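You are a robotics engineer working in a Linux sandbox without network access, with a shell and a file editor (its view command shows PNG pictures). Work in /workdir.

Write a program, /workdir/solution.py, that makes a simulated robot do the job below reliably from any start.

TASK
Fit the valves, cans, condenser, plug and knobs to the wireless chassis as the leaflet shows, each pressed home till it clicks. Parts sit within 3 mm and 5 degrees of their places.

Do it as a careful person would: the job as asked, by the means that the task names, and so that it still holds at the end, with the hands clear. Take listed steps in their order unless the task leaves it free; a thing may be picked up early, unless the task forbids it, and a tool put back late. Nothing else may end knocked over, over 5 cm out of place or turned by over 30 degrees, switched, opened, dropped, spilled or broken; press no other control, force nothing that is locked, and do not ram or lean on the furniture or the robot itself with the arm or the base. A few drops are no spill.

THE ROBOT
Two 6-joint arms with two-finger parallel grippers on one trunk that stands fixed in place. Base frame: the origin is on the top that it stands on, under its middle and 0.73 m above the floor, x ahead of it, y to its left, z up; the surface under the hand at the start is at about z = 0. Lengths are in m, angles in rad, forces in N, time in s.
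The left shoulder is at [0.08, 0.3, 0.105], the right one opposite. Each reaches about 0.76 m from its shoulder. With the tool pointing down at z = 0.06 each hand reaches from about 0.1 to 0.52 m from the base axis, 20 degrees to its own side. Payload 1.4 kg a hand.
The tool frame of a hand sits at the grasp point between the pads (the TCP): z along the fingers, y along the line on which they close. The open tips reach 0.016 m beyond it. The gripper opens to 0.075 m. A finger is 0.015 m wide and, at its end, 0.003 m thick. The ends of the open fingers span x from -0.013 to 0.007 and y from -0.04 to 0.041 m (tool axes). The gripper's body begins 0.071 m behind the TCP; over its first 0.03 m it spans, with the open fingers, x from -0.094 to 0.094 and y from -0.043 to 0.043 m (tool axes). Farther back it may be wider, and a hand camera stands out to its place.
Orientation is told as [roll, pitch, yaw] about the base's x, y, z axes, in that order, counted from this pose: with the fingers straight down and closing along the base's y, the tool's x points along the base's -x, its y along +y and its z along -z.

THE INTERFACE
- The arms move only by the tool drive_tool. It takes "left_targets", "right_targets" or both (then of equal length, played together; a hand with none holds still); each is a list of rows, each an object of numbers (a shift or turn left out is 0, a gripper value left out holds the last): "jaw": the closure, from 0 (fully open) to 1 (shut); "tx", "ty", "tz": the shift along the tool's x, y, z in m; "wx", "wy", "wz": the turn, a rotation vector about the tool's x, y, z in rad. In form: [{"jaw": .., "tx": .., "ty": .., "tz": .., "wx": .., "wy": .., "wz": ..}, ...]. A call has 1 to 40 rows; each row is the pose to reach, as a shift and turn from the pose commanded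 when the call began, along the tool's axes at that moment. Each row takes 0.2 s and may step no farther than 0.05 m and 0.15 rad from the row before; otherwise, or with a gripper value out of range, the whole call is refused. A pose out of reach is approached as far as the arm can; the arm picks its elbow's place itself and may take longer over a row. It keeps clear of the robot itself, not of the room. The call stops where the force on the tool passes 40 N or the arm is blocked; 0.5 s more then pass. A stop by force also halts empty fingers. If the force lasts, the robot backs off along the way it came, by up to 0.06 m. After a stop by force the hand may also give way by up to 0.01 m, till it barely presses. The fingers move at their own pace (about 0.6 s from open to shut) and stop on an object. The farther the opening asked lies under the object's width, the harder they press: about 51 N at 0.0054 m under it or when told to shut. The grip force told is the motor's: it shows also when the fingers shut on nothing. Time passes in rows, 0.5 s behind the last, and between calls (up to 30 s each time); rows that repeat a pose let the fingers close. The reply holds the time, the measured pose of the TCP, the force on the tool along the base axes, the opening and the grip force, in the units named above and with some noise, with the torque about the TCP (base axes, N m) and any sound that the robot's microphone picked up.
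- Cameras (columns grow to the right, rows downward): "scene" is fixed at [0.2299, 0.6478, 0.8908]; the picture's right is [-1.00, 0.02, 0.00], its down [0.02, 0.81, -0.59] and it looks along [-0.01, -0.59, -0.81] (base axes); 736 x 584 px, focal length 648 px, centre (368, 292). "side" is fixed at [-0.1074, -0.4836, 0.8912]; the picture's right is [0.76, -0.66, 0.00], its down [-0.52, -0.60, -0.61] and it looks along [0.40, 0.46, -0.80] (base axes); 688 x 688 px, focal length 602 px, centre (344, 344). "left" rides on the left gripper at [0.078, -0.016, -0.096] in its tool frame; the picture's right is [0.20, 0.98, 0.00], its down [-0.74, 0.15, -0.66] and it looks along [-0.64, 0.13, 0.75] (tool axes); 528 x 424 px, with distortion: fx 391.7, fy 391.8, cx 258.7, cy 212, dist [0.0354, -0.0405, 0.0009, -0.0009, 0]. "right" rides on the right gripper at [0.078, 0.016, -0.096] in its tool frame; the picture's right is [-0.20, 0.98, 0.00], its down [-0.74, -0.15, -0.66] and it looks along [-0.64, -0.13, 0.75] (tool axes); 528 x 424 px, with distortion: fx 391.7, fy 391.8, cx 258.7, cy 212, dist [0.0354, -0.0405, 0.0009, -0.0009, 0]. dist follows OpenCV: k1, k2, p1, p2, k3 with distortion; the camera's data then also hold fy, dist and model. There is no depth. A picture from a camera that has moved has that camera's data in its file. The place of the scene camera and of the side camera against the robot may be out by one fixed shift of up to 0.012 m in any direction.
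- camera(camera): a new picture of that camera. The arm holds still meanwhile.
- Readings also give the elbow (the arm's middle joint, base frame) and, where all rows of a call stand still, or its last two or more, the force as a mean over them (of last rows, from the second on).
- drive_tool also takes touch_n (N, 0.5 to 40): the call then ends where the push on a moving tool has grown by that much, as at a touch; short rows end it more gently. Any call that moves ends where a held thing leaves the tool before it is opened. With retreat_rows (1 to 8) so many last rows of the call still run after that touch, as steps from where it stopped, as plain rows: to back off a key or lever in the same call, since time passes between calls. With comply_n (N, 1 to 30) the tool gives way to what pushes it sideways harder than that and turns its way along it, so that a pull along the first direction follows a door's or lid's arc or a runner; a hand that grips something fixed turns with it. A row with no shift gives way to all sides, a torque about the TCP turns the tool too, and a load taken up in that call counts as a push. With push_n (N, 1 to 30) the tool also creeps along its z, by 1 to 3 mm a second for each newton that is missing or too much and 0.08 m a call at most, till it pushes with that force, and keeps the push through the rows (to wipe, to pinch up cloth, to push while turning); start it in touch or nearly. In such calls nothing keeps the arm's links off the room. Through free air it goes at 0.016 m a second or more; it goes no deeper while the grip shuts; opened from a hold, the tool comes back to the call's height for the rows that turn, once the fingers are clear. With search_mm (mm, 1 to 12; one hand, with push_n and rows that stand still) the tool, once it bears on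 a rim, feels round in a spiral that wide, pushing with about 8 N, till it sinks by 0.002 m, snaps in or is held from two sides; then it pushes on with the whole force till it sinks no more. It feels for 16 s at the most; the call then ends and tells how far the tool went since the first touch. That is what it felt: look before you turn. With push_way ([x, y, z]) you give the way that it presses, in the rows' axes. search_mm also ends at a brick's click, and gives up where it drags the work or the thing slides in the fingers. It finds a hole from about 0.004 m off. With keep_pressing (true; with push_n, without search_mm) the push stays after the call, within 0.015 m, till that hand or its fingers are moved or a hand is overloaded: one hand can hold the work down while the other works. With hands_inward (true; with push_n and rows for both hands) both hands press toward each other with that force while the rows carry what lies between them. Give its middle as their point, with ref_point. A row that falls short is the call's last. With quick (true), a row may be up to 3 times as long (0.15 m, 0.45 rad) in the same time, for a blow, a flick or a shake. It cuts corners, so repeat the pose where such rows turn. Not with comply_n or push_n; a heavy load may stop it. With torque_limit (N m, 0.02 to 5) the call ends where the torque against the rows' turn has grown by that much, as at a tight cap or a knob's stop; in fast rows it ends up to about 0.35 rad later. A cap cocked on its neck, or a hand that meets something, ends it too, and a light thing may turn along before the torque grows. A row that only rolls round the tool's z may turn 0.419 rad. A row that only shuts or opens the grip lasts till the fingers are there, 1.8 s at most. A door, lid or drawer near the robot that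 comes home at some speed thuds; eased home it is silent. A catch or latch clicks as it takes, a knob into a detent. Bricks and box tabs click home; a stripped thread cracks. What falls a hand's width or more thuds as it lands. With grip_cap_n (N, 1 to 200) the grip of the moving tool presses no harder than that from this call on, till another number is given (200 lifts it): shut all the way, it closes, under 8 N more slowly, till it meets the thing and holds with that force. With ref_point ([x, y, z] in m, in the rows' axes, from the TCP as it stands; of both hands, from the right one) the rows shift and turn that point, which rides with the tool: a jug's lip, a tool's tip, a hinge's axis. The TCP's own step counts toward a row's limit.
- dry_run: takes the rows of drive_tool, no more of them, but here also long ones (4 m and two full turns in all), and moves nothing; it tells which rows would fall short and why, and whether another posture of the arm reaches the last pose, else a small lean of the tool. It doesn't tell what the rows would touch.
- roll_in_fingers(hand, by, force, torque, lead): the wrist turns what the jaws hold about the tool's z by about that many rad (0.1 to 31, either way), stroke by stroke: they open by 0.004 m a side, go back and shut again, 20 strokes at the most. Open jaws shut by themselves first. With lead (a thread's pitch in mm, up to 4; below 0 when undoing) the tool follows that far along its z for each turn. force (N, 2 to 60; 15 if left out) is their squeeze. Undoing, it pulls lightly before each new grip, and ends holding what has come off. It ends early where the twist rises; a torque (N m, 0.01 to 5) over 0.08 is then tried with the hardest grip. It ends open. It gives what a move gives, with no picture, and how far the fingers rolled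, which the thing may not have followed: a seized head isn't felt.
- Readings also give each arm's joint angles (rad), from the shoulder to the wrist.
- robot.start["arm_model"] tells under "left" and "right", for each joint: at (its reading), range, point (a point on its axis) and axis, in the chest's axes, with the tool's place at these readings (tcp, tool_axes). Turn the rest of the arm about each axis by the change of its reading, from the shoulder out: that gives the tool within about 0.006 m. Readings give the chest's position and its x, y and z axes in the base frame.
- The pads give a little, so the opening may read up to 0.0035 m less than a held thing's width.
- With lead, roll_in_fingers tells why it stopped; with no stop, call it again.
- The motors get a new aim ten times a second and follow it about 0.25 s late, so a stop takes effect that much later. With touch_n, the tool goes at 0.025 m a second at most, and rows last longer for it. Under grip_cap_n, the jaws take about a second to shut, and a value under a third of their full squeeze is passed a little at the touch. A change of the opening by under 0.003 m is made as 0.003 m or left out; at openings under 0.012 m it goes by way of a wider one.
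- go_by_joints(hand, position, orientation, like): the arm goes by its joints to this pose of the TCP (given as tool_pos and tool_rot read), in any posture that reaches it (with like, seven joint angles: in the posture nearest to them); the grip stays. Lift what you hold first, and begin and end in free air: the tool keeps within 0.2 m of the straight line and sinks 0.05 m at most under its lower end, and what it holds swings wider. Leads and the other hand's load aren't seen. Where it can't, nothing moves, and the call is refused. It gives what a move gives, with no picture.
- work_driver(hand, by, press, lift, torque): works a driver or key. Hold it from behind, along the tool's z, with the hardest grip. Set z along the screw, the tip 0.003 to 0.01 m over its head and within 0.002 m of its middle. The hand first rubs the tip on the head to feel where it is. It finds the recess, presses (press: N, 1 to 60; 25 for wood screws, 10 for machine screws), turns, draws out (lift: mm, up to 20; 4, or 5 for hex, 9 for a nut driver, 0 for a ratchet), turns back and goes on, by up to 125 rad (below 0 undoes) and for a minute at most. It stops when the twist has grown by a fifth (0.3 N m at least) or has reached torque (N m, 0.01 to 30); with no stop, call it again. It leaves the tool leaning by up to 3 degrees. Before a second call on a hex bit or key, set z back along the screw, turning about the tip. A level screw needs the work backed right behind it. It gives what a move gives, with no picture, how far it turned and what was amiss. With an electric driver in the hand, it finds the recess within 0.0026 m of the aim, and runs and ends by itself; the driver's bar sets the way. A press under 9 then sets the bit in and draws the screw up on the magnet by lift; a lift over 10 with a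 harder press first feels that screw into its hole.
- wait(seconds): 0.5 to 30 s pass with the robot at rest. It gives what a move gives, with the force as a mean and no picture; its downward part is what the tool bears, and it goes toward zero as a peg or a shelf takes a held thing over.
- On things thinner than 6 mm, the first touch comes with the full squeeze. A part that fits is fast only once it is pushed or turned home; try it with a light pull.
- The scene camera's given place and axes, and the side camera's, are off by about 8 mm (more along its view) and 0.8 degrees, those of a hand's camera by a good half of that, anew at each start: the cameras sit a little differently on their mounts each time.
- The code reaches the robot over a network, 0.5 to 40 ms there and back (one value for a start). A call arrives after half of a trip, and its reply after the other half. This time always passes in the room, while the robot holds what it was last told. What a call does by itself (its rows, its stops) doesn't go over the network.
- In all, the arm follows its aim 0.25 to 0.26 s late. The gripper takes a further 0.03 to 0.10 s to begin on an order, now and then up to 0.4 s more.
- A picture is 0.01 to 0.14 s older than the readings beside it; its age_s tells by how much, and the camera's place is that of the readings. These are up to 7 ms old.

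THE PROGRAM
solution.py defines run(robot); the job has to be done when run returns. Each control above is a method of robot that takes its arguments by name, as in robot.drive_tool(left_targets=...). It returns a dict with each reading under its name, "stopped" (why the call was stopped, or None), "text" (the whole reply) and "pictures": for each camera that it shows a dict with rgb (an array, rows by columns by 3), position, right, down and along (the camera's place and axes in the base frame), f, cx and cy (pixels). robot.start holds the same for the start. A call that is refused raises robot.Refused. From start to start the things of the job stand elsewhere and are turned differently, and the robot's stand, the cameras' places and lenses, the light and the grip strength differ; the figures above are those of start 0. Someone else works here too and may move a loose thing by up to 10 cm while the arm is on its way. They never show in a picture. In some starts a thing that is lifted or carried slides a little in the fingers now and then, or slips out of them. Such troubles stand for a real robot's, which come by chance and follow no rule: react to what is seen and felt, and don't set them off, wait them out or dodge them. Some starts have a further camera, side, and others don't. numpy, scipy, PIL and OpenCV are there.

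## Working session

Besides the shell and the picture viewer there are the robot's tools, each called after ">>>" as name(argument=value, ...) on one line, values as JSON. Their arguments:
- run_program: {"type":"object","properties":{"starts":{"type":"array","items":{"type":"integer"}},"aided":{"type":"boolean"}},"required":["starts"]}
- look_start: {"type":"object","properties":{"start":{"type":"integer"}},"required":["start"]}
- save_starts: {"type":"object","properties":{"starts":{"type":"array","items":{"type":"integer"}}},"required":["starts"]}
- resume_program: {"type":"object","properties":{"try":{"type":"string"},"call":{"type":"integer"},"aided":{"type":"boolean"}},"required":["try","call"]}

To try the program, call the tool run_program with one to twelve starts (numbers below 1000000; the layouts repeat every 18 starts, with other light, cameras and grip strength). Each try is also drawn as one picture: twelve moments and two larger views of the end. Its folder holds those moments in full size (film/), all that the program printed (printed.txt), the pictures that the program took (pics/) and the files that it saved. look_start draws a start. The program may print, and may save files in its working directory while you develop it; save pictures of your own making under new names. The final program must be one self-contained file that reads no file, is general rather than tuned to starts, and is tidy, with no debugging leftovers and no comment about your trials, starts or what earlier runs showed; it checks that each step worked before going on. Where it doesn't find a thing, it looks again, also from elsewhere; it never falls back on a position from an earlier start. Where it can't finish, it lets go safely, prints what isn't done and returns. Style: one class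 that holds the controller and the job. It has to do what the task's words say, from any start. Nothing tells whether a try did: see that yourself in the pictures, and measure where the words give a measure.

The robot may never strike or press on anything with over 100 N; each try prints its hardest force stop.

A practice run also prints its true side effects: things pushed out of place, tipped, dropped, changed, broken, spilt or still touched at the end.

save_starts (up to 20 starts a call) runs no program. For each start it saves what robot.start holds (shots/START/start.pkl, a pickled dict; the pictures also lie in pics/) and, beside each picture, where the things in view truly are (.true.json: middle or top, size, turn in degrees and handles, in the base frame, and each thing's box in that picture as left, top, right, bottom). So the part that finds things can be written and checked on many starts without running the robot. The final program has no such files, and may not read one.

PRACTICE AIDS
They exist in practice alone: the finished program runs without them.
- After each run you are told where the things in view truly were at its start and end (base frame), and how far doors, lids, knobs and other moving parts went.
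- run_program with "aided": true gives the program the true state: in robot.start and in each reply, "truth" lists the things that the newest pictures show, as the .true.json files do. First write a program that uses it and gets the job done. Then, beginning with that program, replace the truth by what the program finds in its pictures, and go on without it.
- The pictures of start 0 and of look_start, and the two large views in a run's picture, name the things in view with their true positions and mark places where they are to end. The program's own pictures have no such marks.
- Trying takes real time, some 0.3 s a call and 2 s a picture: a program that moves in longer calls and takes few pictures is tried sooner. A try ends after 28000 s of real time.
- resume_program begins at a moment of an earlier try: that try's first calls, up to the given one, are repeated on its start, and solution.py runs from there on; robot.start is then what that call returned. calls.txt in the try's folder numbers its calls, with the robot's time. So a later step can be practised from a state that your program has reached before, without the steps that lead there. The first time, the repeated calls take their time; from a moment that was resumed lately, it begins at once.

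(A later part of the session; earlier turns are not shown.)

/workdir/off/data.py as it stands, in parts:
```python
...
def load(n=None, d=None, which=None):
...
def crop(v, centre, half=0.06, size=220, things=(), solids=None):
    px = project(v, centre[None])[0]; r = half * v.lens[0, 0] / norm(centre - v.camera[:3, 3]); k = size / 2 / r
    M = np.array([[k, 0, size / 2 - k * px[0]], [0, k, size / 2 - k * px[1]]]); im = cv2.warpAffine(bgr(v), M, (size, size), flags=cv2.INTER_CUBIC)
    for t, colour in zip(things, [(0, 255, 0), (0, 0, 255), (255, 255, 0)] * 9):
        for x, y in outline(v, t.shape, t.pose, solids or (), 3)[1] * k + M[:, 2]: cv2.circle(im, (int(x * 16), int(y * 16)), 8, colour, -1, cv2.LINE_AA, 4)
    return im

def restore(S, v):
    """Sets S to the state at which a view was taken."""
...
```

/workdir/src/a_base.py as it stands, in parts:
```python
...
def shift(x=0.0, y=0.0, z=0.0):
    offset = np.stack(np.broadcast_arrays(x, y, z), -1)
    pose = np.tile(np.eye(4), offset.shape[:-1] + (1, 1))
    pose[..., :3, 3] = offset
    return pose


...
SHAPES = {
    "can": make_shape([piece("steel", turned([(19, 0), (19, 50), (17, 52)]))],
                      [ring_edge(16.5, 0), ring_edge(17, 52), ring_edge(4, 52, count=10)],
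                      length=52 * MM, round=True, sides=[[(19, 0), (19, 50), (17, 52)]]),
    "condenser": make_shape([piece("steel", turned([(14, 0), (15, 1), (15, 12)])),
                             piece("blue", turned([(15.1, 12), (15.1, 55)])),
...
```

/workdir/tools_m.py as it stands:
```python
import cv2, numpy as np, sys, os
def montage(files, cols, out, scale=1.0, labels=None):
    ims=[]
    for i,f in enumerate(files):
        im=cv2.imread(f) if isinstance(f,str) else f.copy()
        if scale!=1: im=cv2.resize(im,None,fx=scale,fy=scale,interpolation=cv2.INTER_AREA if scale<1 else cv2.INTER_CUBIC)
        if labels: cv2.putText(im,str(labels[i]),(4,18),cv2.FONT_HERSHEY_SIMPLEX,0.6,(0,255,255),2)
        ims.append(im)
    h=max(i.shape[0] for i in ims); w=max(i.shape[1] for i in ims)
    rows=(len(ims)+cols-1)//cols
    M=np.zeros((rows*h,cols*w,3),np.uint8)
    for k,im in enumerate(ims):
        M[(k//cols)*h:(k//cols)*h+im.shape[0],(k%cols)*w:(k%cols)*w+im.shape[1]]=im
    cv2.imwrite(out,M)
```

```bash
cd /workdir; f() { sed -E 's/^ *[0-9.]+ +[0-9]+ c[0-9]+ +//' | cut -c1-150; }; awk '$1>=530 && $1<=612' runs/023_start7/out.txt | grep -vE "chassis off|settle" | f | head -90
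```

```text
see v77 condenser rating 0.90 n 224 moved [-1.6 0.1 -0.3 mm | -0.1 0.8 0.0 deg] tilt 73.8 ('T', [0, -3, 0], 74)
plan condenser left put cost 0.0 (21, 46) w 30.0 None
PUT_IN condenser condenser
see v78 condenser rating 0.87 n 224 moved [-0.2 0.1 0.3 mm | 0.1 0.2 0.0 deg] tilt 0.4 ('T', [-1, -5, 0], 1)
part against seat [0.8 1.0 32.0 mm | -0.3 -0.1 0.5 deg] ('TRUE', [-1.4, -2.0, 32.0], 1, 0.072, 322)
FEEL_RIM left condenser
see v79 condenser rating 0.88 n 220 moved [-2.2 0.2 1.1 mm | 0.6 4.7 -0.0 deg] tilt 5.5 ('T', [-1, -6, 1], 0)
part against seat [-0.8 2.2 17.9 mm | 5.0 0.3 -0.6 deg] ('TRUE', [-0.2, -1.3, 18.0], 0, 0.058, 321)
LOWER left
nudge F 0.0 0+000+ went [ 0.5 -0.4 -3. ] z 54.4 [-1.6, 2.1, 0.3]
nudge F 0.0 0+0000 went [-0.   0.  -1.3] z 53.1 [-2.0, 1.4, 2.4]
nudge F 0.0 0+000+ went [-0.4 -0.1  0.1] z 53.2 [0.7, -0.6, 5.2]
nudge F 6 000000 went [-0.6  0.2 -0.2] z 53.1 [2.2, -3.8, 8.7]
see v80 condenser rating 0.87 n 217 moved [-0.3 0.0 0.3 mm | 0.1 0.4 0.1 deg] tilt 1.9 ('T', [-2, -7, -1], 4)
part against seat [5.8 1.5 12.1 mm | 0.8 -0.2 -0.1 deg] ('TRUE', [-7.2, -0.5, 13.0], 4, 0.052, 322)
see v80 condenser rating 0.87 n 214 moved [-0.2 0.1 -0.3 mm | 0.3 0.5 -0.0 deg] tilt 2.4 ('T', [-2, -8, -1], 4)
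see v80 condenser rating 0.86 n 211 moved [-1.0 0.5 -0.9 mm | 1.3 4.0 -0.9 deg] tilt 6.7 ('T', [-2, -8, -1], 4)
nudge F 0.0 000000 went [-0.3 -0.1  1.1] z 53.6 [0.0, 0.4, 0.3]
see v81 condenser rating 0.86 n 211 moved [0.0 0.1 -0.0 mm | 0.1 0.1 -0.2 deg] tilt 2.1 ('T', [0, -7, 1], 9)
part against seat [-2.7 2.2 13.6 mm | 1.1 0.9 -0.1 deg] ('TRUE', [-0.0, -4.5, 14.0], 9, 0.052, 322)
LOWER left
nudge F 0.0 0+000+ went [ 0.1 -0.4 -6. ] z 49.3 [-3.7, 3.0, -0.4]
nudge F 0.0 0-+-0- went [-2.   1.6 -1.7] z 47.6 [5.1, -5.3, 1.0]
nudge F 0.0 0+0-+- went [ 0.3 -0.2 -0.9] z 46.7 [-0.3, 0.2, 2.2]
nudge F 0.0 0+0-0+ went [-0.3 -0.3 -1.5] z 45.2 [-2.0, 1.8, 2.4]
nudge F 0.0 0+0-0+ went [ 0.3 -0.2 -0.7] z 44.5 [-2.1, 1.8, 3.7]
nudge F 6 000000 went [ 0.   0.3 -0.7] z 43.8 [2.0, -1.5, 7.2]
SET_UPRIGHT left condenser
see v82 condenser rating 0.85 n 168 moved [0.0 -0.0 -0.0 mm | 0.1 0.4 -0.1 deg] tilt 2.0 ('T', [-1, -8, -1], 9)
part against seat [-0.3 1.0 3.2 mm | 1.1 0.1 -0.1 deg] ('TRUE', [-1.0, -4.2, 4.0], 9, 0.041, 323)
see v82 condenser rating 0.84 n 167 moved [0.0 0.8 0.1 mm | -0.4 -1.1 -0.0 deg] tilt 1.6 ('T', [-1, -8, -1], 9)
STANCE condenser held [0.0 0.8 3.3 mm | 0.6 -0.9 -0.0 deg] tilt 1.1 ('TRUE', [-1.0, -4.2, 4.0], 9, 0.041, 323)
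PRESS left
nudge F 11 000000 went [ 0.2  0.7 -0.4] z 42.8 [2.3, -0.7, 10.4]
nudge F 15 000000 went [-0.3  0.4 -0.4] z 42.4 [1.0, -1.8, 15.8]
nudge F 18 000000 went [-0.4  1.  -0.9] z 41.4 [-1.3, 1.2, 17.1]
nudge F 21 000000 went [-0.7  1.4 -1.9] z 39.5 [0.7, -1.7, 20.3]
nudge F 24 000000 went [-0.5  0.2 -1.8] z 37.7 [-1.4, 0.2, 20.9]
nudge F 27 000000 went [-0.3  0.  -3.5] z 34.2 [2.1, -1.2, 25.6]
nudge F 30 000000 went [-0.1  0.2 -0.7] z 33.5 [0.9, 0.2, 28.0]
nudge F 33 000000 went [-0.1  0.2 -0.5] z 33.0 [-0.6, -1.4, 33.7]
nudge F 0.0 000000 went [ 1.4 -4.8 10. ] z 43.1 [-2.1, 2.4, -0.3]
TROUBLE Trouble("the condenser didn't click") put_in:1859 < work_on:1904
RECOVER
BACK_OUT right
BACK_OUT left
WORK_ON condenser
plan condenser left put cost 0.3 (32, 46) w 30.0 None
PUT_IN condenser condenser
see v83 condenser rating 0.88 n 211 moved [0.2 -0.4 -0.9 mm | -0.3 -0.3 0.2 deg] tilt 0.7 ('T', [2, -3, 1], 10)
part against seat [0.8 1.7 33.2 mm | 0.2 -0.6 -0.8 deg] ('TRUE', [4.2, -0.4, 33.0], 10, 0.07, 69)
FEEL_RIM left condenser
see v84 condenser rating 0.89 n 209 moved [-0.1 0.1 0.3 mm | 0.1 0.2 -0.1 deg] tilt 0.2 ('T', [1, -4, 1], 10)
part against seat [-0.1 -0.1 18.7 mm | 0.3 0.0 0.4 deg] ('TRUE', [3.2, -0.2, 19.0], 10, 0.056, 70)
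LOWER left
nudge F 0.0 0+000- went [ 0.3  0.1 -4.1] z 53.5 [-0.8, 4.0, -0.8]
nudge F 0.0 0+000- went [ 0.4  0.3 -0.2] z 53.3 [0.7, 1.0, 1.1]
nudge F 0.0 -+00+- went [-0.2  0.8 -0.4] z 52.9 [-0.2, 4.3, -0.3]
nudge F 6 000000 went [-1.5  2.6 -5. ] z 48.0 [0.8, 1.3, 0.9]
see v85 condenser rating 0.91 n 177 moved [1.3 -0.3 0.2 mm | -1.0 -4.6 0.6 deg] tilt 5.0 ('T', [2, -3, 0], 10)
part against seat [0.6 -1.4 6.6 mm | -3.9 -2.9 0.4 deg] ('TRUE', [4.4, 0.5, 7.0], 10, 0.043, 70)
see v85 condenser rating 0.87 n 208 moved [1.3 -0.2 1.9 mm | -1.2 -6.6 0.7 deg] tilt 11.4 ('T', [-3, -4, 1], 10)
see v85 condenser rating 0.83 n 207 moved [2.0 -0.8 1.8 mm | 1.0 4.2 -0.9 deg] tilt 7.0 ('T', [-8, -6, 2], 10)
nudge F 0.0 000000 went [ 0.3 -0.7  0.3] z 49.0 [0.8, 1.6, 0.7]
see v86 condenser rating 0.80 n 256 moved [-1.7 0.4 -1.4 mm | -1.8 -5.5 0.3 deg] tilt 5.0 ('T', [-4, -6, 5], 2)
part against seat [-0.1 1.6 13.3 mm | -4.6 -1.5 -0.2 deg] ('TRUE', [0.1, -0.4, 9.0], 2, 0.048, 68)
LOWER left
nudge F 0.0 0+-0++ went [-0.1 -0.2 -0.4] z 55.5 [-4.0, 8.4, 0.2]
nudge F 0.0 0+00+- went [-0.3 -0.3 -4.8] z 50.8 [-2.1, 2.1, 1.6]
```

```bash
cd /workdir; f() { sed -E 's/^ *[0-9.]+ +[0-9]+ c[0-9]+ +//' | cut -c1-150; }; awk '$1>=487 && $1<=612' runs/023_start12/out.txt | grep -E "FEEL|against|nudge F 6|SET_UP|PUT_IN" | f | head -40
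```

```text
PUT_IN can can
part against seat [-0.3 -1.7 60.2 mm | -0.4 0.1 0.5 deg] ('TRUE', [1.9, -1.1, 61.0], 0, 0.1, 15)
part against seat [-0.5 -1.7 42.6 mm | -0.1 0.1 -0.1 deg] ('TRUE', [1.0, -0.8, 44.0], 0, 0.083, 15)
FEEL_RIM right can
part against seat [-0.9 -1.9 12.3 mm | -0.2 0.0 -0.0 deg] ('TRUE', [1.0, -0.8, 13.0], 0, 0.053, 15)
nudge F 6 000000 went [-0.   0.4 -0.1] z 41.7 [2.2, 1.1, 5.8]
part against seat [-0.7 -0.1 1.0 mm | 0.2 -0.6 -0.7 deg] ('TRUE', [-0.3, -1.3, 1.0], 0, 0.041, 15)
part against seat [-0.8 -1.4 9.7 mm | 1.0 0.9 0.0 deg] ('TRUE', [-2.5, -1.5, 7.0], 7, 0.045, 17)
nudge F 6 000000 went [-0.4  0.2 -1.6] z 46.6 [-4.1, -3.9, 1.2]
SET_UPRIGHT right can
part against seat [-0.5 -3.1 6.0 mm | -2.9 0.7 -0.4 deg] ('TRUE', [-3.4, -1.1, 3.0], 7, 0.041, 17)
part against seat [0.5 -1.2 9.5 mm | 3.2 -0.0 -0.4 deg] ('TRUE', [-2.1, -0.6, 6.0], 5, 0.044, 17)
nudge F 6 000000 went [-0.1  0.1 -0.3] z 46.6 [-1.0, -0.7, 4.7]
SET_UPRIGHT right can
part against seat [-0.5 -2.9 5.5 mm | -3.0 0.1 -0.8 deg] ('TRUE', [-2.5, -1.5, 2.0], 7, 0.04, 17)
part against seat [0.3 1.0 9.5 mm | 1.8 0.4 -0.1 deg] ('TRUE', [-4.4, -0.7, 6.0], 5, 0.044, 17)
nudge F 6 000000 went [-0.4 -0.1 -1.5] z 46.3 [-1.1, -1.3, 2.2]
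SET_UPRIGHT right can
part against seat [-0.5 -2.6 5.4 mm | -1.2 -0.0 -0.2 deg] ('TRUE', [-2.5, -1.5, 3.0], 6, 0.04, 18)
part against seat [0.0 0.4 10.7 mm | 2.1 0.0 -0.2 deg] ('TRUE', [-3.4, -1.1, 8.0], 5, 0.046, 18)
nudge F 6 000000 went [ 0.   1.2 -2.7] z 46.3 [6.3, 3.0, 7.0]
SET_UPRIGHT right can
part against seat [-0.5 -2.7 5.0 mm | -2.1 -0.0 -0.5 deg] ('TRUE', [-2.5, -1.5, 2.0], 6, 0.04, 18)
PUT_IN can can
part against seat [-3.5 3.5 45.2 mm | 0.6 -1.5 0.2 deg] ('TRUE', [-0.7, -7.6, 44.0], 4, 0.082, 63)
part against seat [1.7 -3.2 43.9 mm | -5.2 -0.4 0.8 deg] ('TRUE', [-1.4, 1.3, 44.0], 5, 0.082, 63)
FEEL_RIM right can
part against seat [0.5 -0.2 13.8 mm | -0.0 -0.6 0.5 deg] ('TRUE', [-0.8, -0.0, 14.0], 0, 0.054, 63)
nudge F 6 000000 went [-0.2 -0.  -0.3] z 46.7 [0.5, 0.7, 5.5]
part against seat [3.8 1.0 6.7 mm | -0.0 0.0 0.4 deg] ('TRUE', [-4.9, 0.6, 7.0], 1, 0.047, 62)
part against seat [-0.6 -0.6 8.9 mm | 0.7 0.0 0.0 deg] ('TRUE', [0.8, 1.5, 10.0], 2, 0.049, 63)
nudge F 6 000000 went [-0.7  0.7 -0.2] z 40.7 [0.2, 0.8, 4.9]
SET_UPRIGHT right can
part against seat [-0.4 2.2 0.1 mm | 1.9 0.1 -0.2 deg] ('TRUE', [-0.5, 0.9, 2.0], 2, 0.041, 63)
nudge F 6 +000-+ went [0.  2.4 0. ] z 40.4 [4.2, 2.8, 8.1]
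nudge F 6 000+-0 went [-0.6 -0.4 -0.4] z 40.0 [0.5, -0.3, 5.2]
part against seat [-0.4 1.6 -0.2 mm | 0.1 -1.0 -0.4 deg] ('TRUE', [0.1, -0.4, 1.0], 0, 0.041, 63)
```

```bash
cd /workdir/off; cat > cu.py <<'E'
from data import *
a=sys.argv; d=sorted(glob.glob(f'/workdir/runs/{a[1]}*'))[-1]; vs=[int(x) for x in a[2].split(',')]
S,V=load(d=d,which=vs); ims=[]
for w in V:
    restore(S,w); name,g,seen=w.rec['seen'][int(a[4]) if len(a)>4 else 0]; sh=SHAPES[name]
    ims.append(crop(w,(seen@shift(z=sh.length/2))[:3,3],0.012+sh.length/2,480,[Record(shape=sh,pose=seen)]))
montage(ims,int(a[3]) if len(a)>3 else 4,'/workdir/tmp/m.png',1,vs)
E
OMP_NUM_THREADS=1 python3 cu.py 023_start7 78,79,81,84,85,86 3
```

```text
(no output)
```

View /workdir/tmp/m.png

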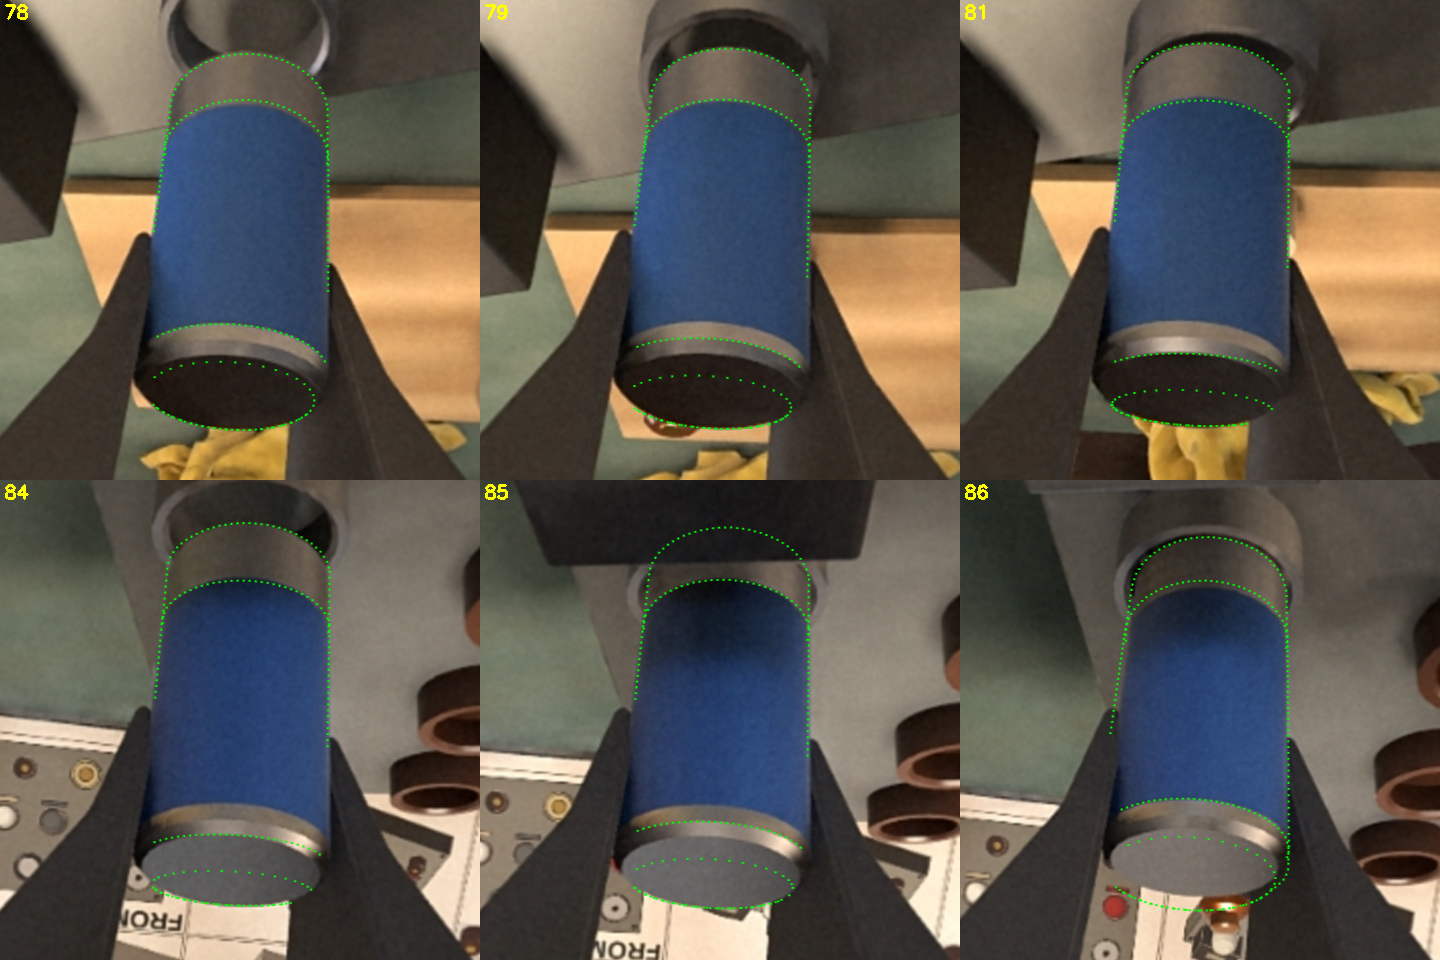

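```bash
cd /workdir; ls; wc -l src/*.py lab/*.py off/*.py; cat build.sh; cat src/a_base.py
```

```text
build.sh
core.py
devlib.py
kin.py
kin0.py
lab
off
pics
rec.py
runs
shots
solution.py
src
start0
tmp
tools_m.py
vis0.py
   440 src/a_base.py
   179 src/b_vision.py
   153 src/b_wfind.py
    88 src/b_xgrips.py
   311 src/c_motion.py
   363 src/d_scene.py
   126 src/e_plan.py
   289 src/f_job.py
     4 src/z_run.py
   306 lab/a_base_old.py
    33 lab/dev.py
     6 lab/ed.py
    92 lab/j1.py
   113 lab/lab.py
    35 lab/mock.py
     1 lab/o1.py
    26 lab/s1.py
    15 lab/t1.py
    36 lab/t2.py
    33 lab/t3.py
    54 lab/t4.py
    46 lab/t5.py
    30 lab/t6.py
    42 lab/t7.py
    10 off/bl.py
    14 off/c1.py
    41 off/c2.py
    21 off/col.py
    10 off/col2.py
    19 off/col3.py
    21 off/col4.py
     7 off/cu.py
    10 off/d1.py
    22 off/d2.py
    13 off/d3.py
     7 off/d4.py
    11 off/d5.py
    12 off/d6.py
    73 off/data.py
    15 off/f1.py
    16 off/f2.py
     9 off/f3.py
    10 off/f4.py
    10 off/fr1.py
    19 off/fr2.py
    19 off/fr3.py
    26 off/fr4.py
    20 off/g1.py
    29 off/gt.py
    14 off/mkworld.py
     5 off/o1.py
    24 off/p1.py
     9 off/p2.py
    13 off/pl1.py
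    11 off/plot.py
    17 off/sc.py
     3 off/sh.py
    29 off/sum.py
    35 off/sz.py
    12 off/sz2.py
    10 off/tv.py
  3467 total
#!/bin/bash
# usage: build.sh [dev files...]  -> solution.py
cd /workdir; cat src/[a-y]_*.py > solution.py
if [ $# -gt 0 ]; then cat lab/dev.py "$@" >> solution.py; else cat src/z_run.py >> solution.py; fi
cat src/[a-y]_*.py > core.py
"""Fits the cans, condenser, valves, plug and knobs to the wireless chassis, in the leaflet's order.

The chassis is a known shape, so each hand camera is calibrated on it, together with its arm. Parts
are found by colour and outline in several views. A lying part is passed from one hand to the other
to bring it upright. It is lined up with its place by eye, and pressed till it clicks.
"""
import functools
import itertools
from types import SimpleNamespace as Record

import cv2
import numpy as np
from scipy import ndimage
from scipy.optimize import least_squares
from scipy.sparse.csgraph import dijkstra
from scipy.spatial import ConvexHull
from scipy.spatial.distance import cdist
from scipy.spatial.transform import Rotation

MM = 0.001
SIDES = {"left": 1, "right": -1}
OTHER = {"left": "right", "right": "left"}
CORNERS = np.array(list(itertools.product((-1, 1), repeat=3)))


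# ---- Poses are 4 x 4 matrices; these helpers take whole arrays of them ----

def shift(x=0.0, y=0.0, z=0.0):
    offset = np.stack(np.broadcast_arrays(x, y, z), -1)
    pose = np.tile(np.eye(4), offset.shape[:-1] + (1, 1))
    pose[..., :3, 3] = offset
    return pose


def turn(axis, angle):
    i, j = {"x": (1, 2), "y": (2, 0), "z": (0, 1)}[axis]
    pose = np.tile(np.eye(4), np.shape(angle) + (1, 1))
    pose[..., i, i] = pose[..., j, j] = np.cos(angle)
    pose[..., j, i] = np.sin(angle)
    pose[..., i, j] = -np.sin(angle)
    return pose


def inverse(pose):
    result = np.zeros_like(pose)
    result[..., :3, :3] = np.swapaxes(pose[..., :3, :3], -1, -2)
    result[..., :3, 3:] = -result[..., :3, :3] @ pose[..., :3, 3:]
    result[..., 3, 3] = 1
    return result


def place(pose, points):
    return points @ np.swapaxes(pose[..., :3, :3], -1, -2) + pose[..., None, :3, 3]


def from_vector(vector):
    """The pose given by a shift and a rotation vector."""
    pose = shift(*np.moveaxis(vector[..., :3], -1, 0))
    pose[..., :3, :3] = Rotation.from_rotvec(vector[..., 3:]).as_matrix()
    return pose


def to_vector(pose):
    return np.concatenate([pose[..., :3, 3], Rotation.from_matrix(pose[..., :3, :3]).as_rotvec()], -1)


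def along(axis):
    """A turn that takes z to this axis by the shortest way."""
    heading = np.arctan2(axis[..., 1], axis[..., 0])
    return turn("z", heading) @ turn("y", np.arccos(np.clip(axis[..., 2], -1, 1))) @ turn("z", -heading)


def origin_of(pose):
    return shift(*np.moveaxis(pose[..., :3, 3], -1, 0))


def on_table(pose):
    return shift(*pose[:2, 3]) @ turn("z", np.arctan2(pose[1, 0], pose[0, 0]))


def camera_pose(picture):
    pose = shift(*picture["position"])
    pose[:3, :3] = Rotation.from_matrix(np.c_[picture["right"], picture["down"], picture["along"]]).as_matrix()
    return pose


def tool_reading(reply, hand):
    pose = shift(*reply[hand + "_tool_pos"])
    pose[:3, :3] = Rotation.from_euler("xyz", reply[hand + "_tool_rot"]).as_matrix()
    return pose @ turn("y", np.pi)


def grid(*axes):
    return [values.ravel() for values in np.meshgrid(*axes, indexing="ij")]


def norm(vectors):
    return np.linalg.norm(vectors, axis=-1)


def unit(vectors):
    return vectors / (norm(vectors)[..., None] + 1e-12)


def circle_of(count):
    return np.arange(count) * 2 * np.pi / count


# ---- The arms. Joints: swing, shoulder, elbow, wrist pitch, wrist yaw, roll ----

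DOWN, UP = turn("y", np.pi), np.array([0, 0, 1.0])
UPPER_ARM, FOREARM, FOREARM_BEND, WRIST_LINK = 0.264, 0.25224, 0.24017, 0.0741
SHOULDER = np.array([0.02, 0.105])
WRIST_TO_TCP = shift(0.044, 0, 0.1662)
JOINT_LOW = np.array([-2.4, -1.53, 0.035, -1.536, -1.536, -2.059])
JOINT_HIGH = np.array([2.4, 2.059, 3.054, 1.536, 1.536, 2.059])
FRICTION = np.array([7, 5.7, 6.5, 11.5, 11, 10]) * 1e-3  # rad by which a joint stops short
LOAD_FRICTION = np.array([0, 2.15, 2, 5, 6, 0]) * 1e-3   # and more for each N m that it bears
SCATTER = np.array([1.6, 2.1, 2.6, 3, 1.8, 1.8]) * 1e-3  # rad by which that varies
PLAY = np.array([3, 0.3, 0.5, 1, 1.3, 1.4]) * 1e-3       # rad by which a link trails its motor
STIFFNESS = np.array([80, 80, 80, 10, 10, 10.0])         # N m / rad
LEAD_LIMITS = np.array([0.165] * 3 + [0.195] * 3)        # rad by which an aim may lead before the arm counts as blocked
JOINT_REACH = np.array([0.42, 0.42, 0.4, 0.26, 0.19, 0.13])  # m that the gripper goes for a rad, at most
ERROR_SPREAD = np.array([16, 12, 12, 45, 30, 40, 4, 4, 5, 6, 5, 5, 4, 4, 4, 8, 15, 6]) * 1e-3
JOINT_SETS = np.array(list(itertools.product((0, 1), repeat=6)))
SIGHTING_POINT = shift(z=0.12)
BERTH, FAR = 0.02, 0.035                                 # the gap kept in free air; gaps are told up to FAR


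def arm_base(hand):
    return shift(0.06, 0.3 * SIDES[hand], 0)


def rest_posture(hand):
    return np.array([0.45 * SIDES[hand], -0.3, 1.35, 1.3, 0, 0])


def arm_frames(joints):
    """Frames of the upper arm, forearm, wrist link and tool, counted from the arm's base."""
    swing, shoulder, elbow, pitch, yaw, roll = np.moveaxis(joints, -1, 0)
    upper = turn("z", swing) @ shift(SHOULDER[0], 0, SHOULDER[1]) @ turn("y", shoulder)
    fore = upper @ shift(z=UPPER_ARM) @ turn("y", elbow - FOREARM_BEND)
    wrist = fore @ shift(z=FOREARM) @ turn("y", pitch + FOREARM_BEND) @ shift(z=WRIST_LINK)
    return upper, fore, wrist, wrist @ turn("x", -yaw) @ turn("z", roll) @ WRIST_TO_TCP


def probed(joints):
    """These joints, and then with each one turned a hundredth of a mrad farther."""
    return joints[..., None, :] + 1e-5 * np.eye(7, 6, -1)


def loads_on(joints):
    """The torque that each joint bears from the arm's weight."""
    _, fore, wrist, tool = arm_frames(probed(joints))
    energy = (9.8 * fore + 6.9 * wrist + 9.8 * tool @ shift(-0.03, 0, -0.11))[..., 2, 3]
    return (energy[..., 1:] - energy[..., :1]) / 1e-5


def solve_joints(tool):
    """Joints for a tool pose counted from the arm's base, and their distance from any limit."""
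    wrist = tool @ inverse(WRIST_TO_TCP)
    swing = np.arctan2(wrist[..., 1, 3], wrist[..., 0, 3])
    wrist = turn("z", -swing) @ wrist
    yaw = np.arcsin(np.clip(wrist[..., 1, 2], -1, 1))
    lean = np.pi + np.arctan2(-wrist[..., 0, 2], -wrist[..., 2, 2])
    rolled = turn("x", yaw) @ turn("y", -lean) @ wrist
    out = wrist[..., 0, 3] - WRIST_LINK * np.sin(lean) - SHOULDER[0]
    up = wrist[..., 2, 3] - WRIST_LINK * np.cos(lean) - SHOULDER[1]
    stretch = (out ** 2 + up ** 2 - UPPER_ARM ** 2 - FOREARM ** 2) / (2 * UPPER_ARM * FOREARM)
    bend = np.arccos(np.clip(stretch, -1, 1))
    shoulder = np.arctan2(out, up) - np.arctan2(FOREARM * np.sin(bend), UPPER_ARM + FOREARM * np.cos(bend))
    elbow = bend + FOREARM_BEND
    joints = np.stack([swing, shoulder, elbow, lean - shoulder - elbow, yaw,
                       np.arctan2(rolled[..., 1, 0], rolled[..., 0, 0])], -1)
    margin = np.minimum(joints - JOINT_LOW, JOINT_HIGH - joints).min(-1)
    return joints, np.minimum(margin, (bend - 0.35) / 2)


# ---- Shapes: convex pieces, each of one colour, and edges drawn on them. Sizes are given in mm ----

# Logarithms of a tone's red and blue against its green and of its lightness, then how far its
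# strength, hue and lightness stray.
COLOURS = {
    "table": (-0.055, -0.05, -0.55, 0.012, 0.012, 0.2), "wood": (0.116, -0.168, -0.47, 0.032, 0.013, 0.2),
    "deck": (0, -0.015, -0.45, 0.025, 0.013, 0.28), "paper": (0.01, -0.015, -0.2, 0.025, 0.013, 0.2),
    "steel": (0.01, -0.01, -0.4, 0.05, 0.014, 0.28), "glass": (0, -0.003, -0.43, 0.027, 0.013, 0.15),
    "grey": (0, 0.023, -0.5, 0.022, 0.013, 0.17), "black": (0.04, -0.015, -0.92, 0.05, 0.028, 0.2),
    "cream": (0.031, -0.09, -0.2, 0.032, 0.015, 0.16), "gold": (0.113, -0.45, -0.55, 0.085, 0.028, 0.2),
    "copper": (0.19, -0.214, -0.64, 0.065, 0.022, 0.19), "brown": (0.2, -0.11, -0.88, 0.085, 0.03, 0.25),
    "red": (0.47, -0.042, -0.6, 0.09, 0.035, 0.2), "green": (-0.33, -0.2, -0.62, 0.11, 0.035, 0.2),
    "blue": (-0.2, 0.25, -0.56, 0.08, 0.03, 0.2), "other": (0.1, -0.1, -0.6, 0.25, 0.2, 0.4),
}


def turned(profile, at=(0, 0), sides=32):
    """The corners of a piece of revolution, from its (radius, height) pairs."""
    angle = circle_of(sides)
    return MM * np.vstack([np.c_[at[0] + radius * np.cos(angle), at[1] + radius * np.sin(angle),
                                 np.full(sides, height)] for radius, height in profile])


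def block(xs, ys, zs):
    return MM * np.array(list(itertools.product(xs, ys, zs)), float)


def bevelled(halves, bevel, height):
    """The corners of a block with bevelled edges, its middle at that height."""
    return MM * (np.vstack([CORNERS * (halves - bevel * (1 - axis)) for axis in np.eye(3)]) + height * UP)


def ring_edge(radius, height, at=(0, 0), count=40):
    """Points on an edge, each with the edge's direction."""
    angle = circle_of(count)
    return np.c_[turned([(radius, height)], at, count), -np.sin(angle), np.cos(angle), np.zeros(count)]


def flat_edge(xs, ys, height, spacing):
    edges, corners = [], np.array([(xs[i], ys[j], height) for i, j in ((0, 0), (1, 0), (1, 1), (0, 1))], float)
    for start, end in zip(corners, np.roll(corners, -1, 0)):
        count = max(2, round(norm(end - start) / spacing))
        share = (np.arange(count)[:, None] + 0.8) / (count + 0.6)
        edges.append(np.c_[MM * (start + share * (end - start)), np.tile(unit(end - start), (count, 1))])
    return np.vstack(edges)


def piece(colour, corners, fillet=0, outlined=True):
    """Its faces tell what it hides; its box or cylinder, with rounded edges, tells what it touches."""
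    low, high = corners.min(0), corners.max(0)
    faces = ConvexHull(corners[::2] if len(corners) >= 64 else corners).equations
    faces = faces[np.unique(np.round(faces * [20, 20, 20, 1000]), axis=0, return_index=True)[1]]
    return Record(colour=list(COLOURS).index(colour), corners=corners, faces=faces, outlined=outlined,
                  round=len(corners) > 8 and np.ptp((high - low)[:2]) < MM,
                  centre=(low + high) / 2, half=(high - low) / 2, fillet=fillet * MM)


def make_shape(pieces, edges=(), **facts):
    corners = np.vstack([each.corners for each in pieces])
    low, high = corners.min(0), corners.max(0)
    facts.setdefault("round", False)
    return Record(pieces=pieces, edges=np.vstack(edges) if len(edges) else np.zeros((0, 6)),
                  bounds=Record(centre=(low + high) / 2, half=(high - low) / 2, round=False, fillet=0), **facts)


def with_part(shape, part_shape, pose):
    """A shape with a part fixed on it."""
    added = [piece(list(COLOURS)[each.colour], place(pose, each.corners), each.fillet / MM, outlined=False)
             for each in part_shape.pieces]
    return make_shape(shape.pieces + added, [shape.edges])


def gap_to(solid, points):
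    """How far points lie outside a piece's box or cylinder."""
    offset = np.abs(points - solid.centre)
    if solid.round:
        beyond = np.stack([np.hypot(offset[..., 0], offset[..., 1]), offset[..., 2]], -1) - solid.half[1:]
    else:
        beyond = offset - solid.half
    beyond += solid.fillet
    return norm(np.maximum(beyond, 0)) + np.minimum(beyond.max(-1), 0) - solid.fillet


def valve_shape(radius, length, base, bulb):
    dome = [(radius * np.cos(angle), length - radius * (1 - np.sin(angle))) for angle in np.radians([0, 40, 72, 89])]
    return make_shape([piece(base, turned([(11.7, 0), (12.6, 1), (12.6, 20)])),
                       piece(bulb, turned([(12, 20), (radius, 33.5)] + dome), fillet=0.8 * radius)],
                      length=length * MM, round=True, sides=[[(12.6, 0), (12.6, 20), (12.6, 22), (radius, 33.5)] + dome])


def knob_shape(radius, cap, colour):
    return make_shape([piece(colour, turned([(radius, 0), (radius, 16), (radius - 3, 20)]), fillet=2),
                       piece("gold", turned([(cap, 17), (cap, 20.5)]), outlined=False)], [ring_edge(cap, 20.2, count=24)],
                      length=20 * MM, round=True, sides=[[(radius, 0), (radius, 16), (radius - 3, 20)]])


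def chassis_shape():
    pieces = [piece("deck", block((-150, 150), (-95, 95), (35, 40)), outlined=False),
              piece("black", block((-150, 150), (-95, 95), (0, 36)), outlined=False),
              piece("black", block((75.3, 139.7), (46.6, 81.4), (40, 80))),
              piece("copper", block((91.5, 123.5), (39, 89), (48, 72))),
              piece("copper", block((98.2, 131.8), (-72.8, -55.2), (40, 50.7))),
              piece("steel", turned([(18.7, 40), (18.7, 50.7)], (25, 63)))]
    edges = [flat_edge((-149.4, 149.4), (-94.6, 94.6), 40, 4.5), ring_edge(15.3, 50.7, (25, 63)),
             flat_edge((92.2, 122.8), (57.7, 70.3), 80, 2.5),
             ring_edge(1.9, 50.7, (107.5, -64), 8), ring_edge(1.9, 50.7, (122.5, -64), 8)]
    for x in (-120, -60, 0, 60, 120):
        pieces.append(piece("brown", turned([(17.5, 40), (17.5, 50.9)], (x, 0))))
        edges += [ring_edge(13.1, 50.9, (x, 0)), flat_edge((x - 15, x + 15), (-26, -20), 40, 2.5)]
    for x in (-115, -45):
        pieces += [piece("copper", turned([(15.9, 40), (15.9, 44.4)], (x, 63))),
                   piece("copper", turned([(6.5, 44.4), (6.5, 75.4)], (x, 63), 16))]
        pieces += [piece("copper", turned([(7, z - 2.5), (9, z), (7, z + 2.5)], (x, 63), 16)) for z in (56.6, 70.6)]
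    for x in (-110, -35, 40):
        pieces += [piece("gold", turned([(6.9, 40), (6.9, 45.8)], (x, -64), 16)),
                   piece("steel", turned([(2.9, 45.8), (2.9, 58.5)], (x, -64), 12))]
    return make_shape(pieces, edges)


def board_shape(half_width, fittings, edges=()):
    board = piece("wood", block((-half_width, half_width), (-110, 110), (0, 10)), outlined=False)
    return make_shape([board] + fittings, [flat_edge((-half_width, half_width), (-110, 110), 10, 4.5), *edges])


HOLDERS = [(-42, -75), (42, -75), (0, 0), (-42, 75), (42, 75)]
FIXTURES = {
    "chassis": chassis_shape(),
    "valve board": board_shape(80, [piece("wood", turned([(18, 10), (18, 19)], at)) for at in HOLDERS],
                               [ring_edge(14, 19, at) for at in HOLDERS]),
    "knob board": board_shape(95, [piece("copper", block((43.2, 76.8), (-8.8, 8.8), (10, 20.7)))]),
    "leaflet": make_shape([piece("paper", block((-211, 211), (0, 303), (-4, 0)), outlined=False),
                           piece("paper", np.vstack([block((-211, 211), (0, 303), [-4]), block((-211, 211), [100], [-175])]),
                                 outlined=False)], [flat_edge((-211, 211), (3, 303), 0, 6)]),
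}
LEAFLET_SLOPE = np.radians(60)
LEAFLET_FOOT = make_shape([piece("paper", block((-211, 211), (5, 40), (-4, 0)))])
ARM_FOOT = make_shape([piece("black", block((-36, 36), (-100, 100), (0, 20))),
                       piece("black", turned([(45, 20), (45, 140)]), fillet=10)])
CAMERA_POLE = make_shape([piece("black", turned([(55, 0), (55, 90)])), piece("black", turned([(30, 90), (30, 900)]))])

# sides: the (half width, height) pairs that the fingers meet, closing along the part's y and, if that differs, its x.
SHAPES = {
    "can": make_shape([piece("steel", turned([(19, 0), (19, 50), (17, 52)]))],
                      [ring_edge(16.5, 0), ring_edge(17, 52), ring_edge(4, 52, count=10)],
                      length=52 * MM, round=True, sides=[[(19, 0), (19, 50), (17, 52)]]),
    "condenser": make_shape([piece("steel", turned([(14, 0), (15, 1), (15, 12)])),
                             piece("blue", turned([(15.1, 12), (15.1, 55)])),
                             piece("steel", turned([(15, 55), (15, 58), (13, 60)]))], [ring_edge(13, 60)],
                            length=60 * MM, round=True, sides=[[(15, 0), (15, 58), (13, 60)]]),
    "red valve": valve_shape(16, 78, "black", "red"),
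    "gold valve": valve_shape(17, 86, "black", "gold"),
    "grey valve": valve_shape(15, 68, "black", "grey"),
    "slim glass valve": valve_shape(14.5, 88, "cream", "glass"),
    "fat glass valve": valve_shape(20, 80, "green", "glass"),
    "plug": make_shape([piece("black", bevelled((6.7, 13.8, 9.8), 1, 20))]
                       + [piece("gold", turned([(1.2, 0), (1.9, 1.5), (1.9, 10)], (0, y), 12)) for y in (-7.5, 7.5)],
                       length=30 * MM, sides=[[(0, 9), (half, 10), (half, 30)] for half in (14, 7)]),
    "brown knob": knob_shape(13.5, 6, "brown"),
    "cream knob": knob_shape(19, 8.5, "cream"),
}

# How far over its seat a part's foot rests at most once it has entered, rests on the rim if it misses,
# and clears all of its place.
COIL, RING, SOCKET, SPINDLE = (3.3, 4.8, 36), (8, 11.2, 11.2), (9.3, 10, 10), (9, 12.8, 12.8)

# The leaflet's steps: the part, where its foot ends on the chassis, and what takes it.
STEPS = [Record(name=name, seat=shift(*MM * np.array(foot)) @ turn("z", np.pi / 2), rest=MM * rest, rim=MM * rim,
                clear=MM * clear) for name, foot, (rest, rim, clear) in (
    ("can", (-115, 63, 40), COIL), ("can", (-45, 63, 40), COIL),
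    ("condenser", (25, 63, 40), RING),
    ("red valve", (-120, 0, 42), SOCKET), ("gold valve", (-60, 0, 42), SOCKET), ("grey valve", (0, 0, 42), SOCKET),
    ("slim glass valve", (60, 0, 42), SOCKET), ("fat glass valve", (120, 0, 42), SOCKET),
    ("plug", (115, -64, 41), SOCKET),
    ("brown knob", (-110, -64, 46), SPINDLE), ("cream knob", (-35, -64, 46), SPINDLE),
    ("brown knob", (40, -64, 46), SPINDLE))]

# ---- The gripper, in the tool's frame, and the arm's links ----

FULL_OPENING = 0.075
# Sections of a finger: (z, back x, front x, thickness).
FINGER = MM * np.array([(-68, -94, 18, 26), (-56, -93, 17, 26), (-47, -66, 15, 21), (-36, -48, 13, 16.5),
                        (-15, -29, 9, 9.5), (0, -17, 7, 6), (15.5, -4, 4, 3)])


def finger_section(z):
    return [np.interp(z, FINGER[:, 0], FINGER[:, column]) for column in (1, 2, 3)]


def finger_marks(heights, spacing):
    """Points over both fingers, closer together toward the tips: x, side, whether outside, thickness, z."""
    marks = []
    for z in MM * np.array(heights):
        back, front, thick = finger_section(z)
        xs = np.linspace(back, front, 2 + int((front - back) / MM / (spacing if z > -12 * MM else 2 * spacing)))
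        marks += [(x, side, outside, thick, z) for x in xs for outside in (0, 1) for side in (-1, 1)]
    return np.array(marks).T


FINE_MARKS = finger_marks([15.5, 10, 4, -3, -11, -20, -30, -42, -56], 10)
COARSE_MARKS = finger_marks([15.5, 0, -18, -38, -56], 20)


def finger_balls(opening, marks=COARSE_MARKS, swept=0.0):
    """The fingers at each opening, as balls of no size; their outsides lie farther out by what they sweep."""
    x, side, outside, thick, z = marks
    y = side * (np.asarray(opening)[..., None] / 2 + outside * (thick + swept))
    return np.stack(np.broadcast_arrays(x, y, z, 0.0), -1)


def finger_pieces(opening):
    return [piece("black", np.array([(x, side * (opening / 2 + y), z) for z, back, front, thick in FINGER[k:k + 2]
                                     for x in (back, front) for y in (0, thick)]))
            for side in (-1, 1) for k in range(len(FINGER) - 1)]


def palm_balls(hand):
    """Balls (x, y, z, radius) that fill the palm, its motors and the camera on its rod."""
    aside = -17 * SIDES[hand]
    balls = [(x, y, -73, 15) for x in np.linspace(-82, 6, 6) for y in np.linspace(-31, 31, 4)]
    balls += [(-44, 0, z, 32) for z in (-105, -130, -155, -175)] + [(-82, y, -98, 16) for y in (-20, 0, 20)]
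    balls += [(x, aside * (x + 20) / 105, -112, 9) for x in (0, 15, 30, 45, 60)] + [(86, aside, -106, 21)]
    return MM * np.array(balls, float)


PALM = [piece("black", corners, fillet) for corners, fillet in (
    (block((-97, 21), (-46, 46), (-88, -57)), 4), (turned([(33, -205), (33, -80)], (-44, 0)), 0),
    (block((-20, 105), (-34, 34), (-126, -88)), 10))]


def gap_to_gripper(balls, opening, swept):
    """The least gap between each set of balls, given in the tool's frame, and the gripper."""
    x, y, z, radius = np.moveaxis(balls, -1, 0)
    back, front, thick = finger_section(z)
    aside = np.abs(y) - opening[..., None] / 2
    beyond = np.stack([np.maximum(0.75 * (back - x), x - front), np.maximum(-aside, aside - thick - swept),
                       np.maximum(z - FINGER[-1, 0], FINGER[0, 0] - z)], -1)
    gaps = norm(np.maximum(beyond, 0)) + np.minimum(beyond.max(-1), 0)
    return (np.min([gaps] + [gap_to(each, balls[..., :3]) for each in PALM], 0) - radius).min(-1)


def part_balls(shape):
    return np.array([(*corner, 0) for each in shape.pieces for corner in each.corners[::4 if each.round else 1]])


def place_balls(pose, balls):
    centres = place(pose, balls[..., :3])
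    return np.concatenate([centres, np.broadcast_to(balls[..., 3:], centres.shape[:-1] + (1,))], -1)


def gap_between(balls, others):
    """The least gap between two sets of balls, for each of a row of postures."""
    apart = balls[..., :3] @ np.swapaxes(-2 * others[..., :3], -1, -2)
    apart += (balls[..., :3] ** 2).sum(-1)[..., None] + (others[..., :3] ** 2).sum(-1)[..., None, :]
    return (np.sqrt(np.maximum(apart, 0)) - balls[..., 3:] - others[..., None, :, 3]).min((-1, -2))


# Balls that fill the upper arm, forearm and wrist link, in their own frames.
LINK_BALLS = [MM * np.array(balls, float) for balls in (
    [(0, 0, z, 38) for z in range(0, 240, 34)] + [(0, 0, 264, 50)],
    [(x, 0, z, 36) for x, z in ((35, 25), (55, 55), (45, 90), (36, 125), (26, 160), (16, 195), (8, 225))]
    + [(0, y, 252, 36) for y in (-15, 15)],
    [(-x, 0, z, 38) for x, z in ((55, -5), (72, -5), (55, -25))])]
```

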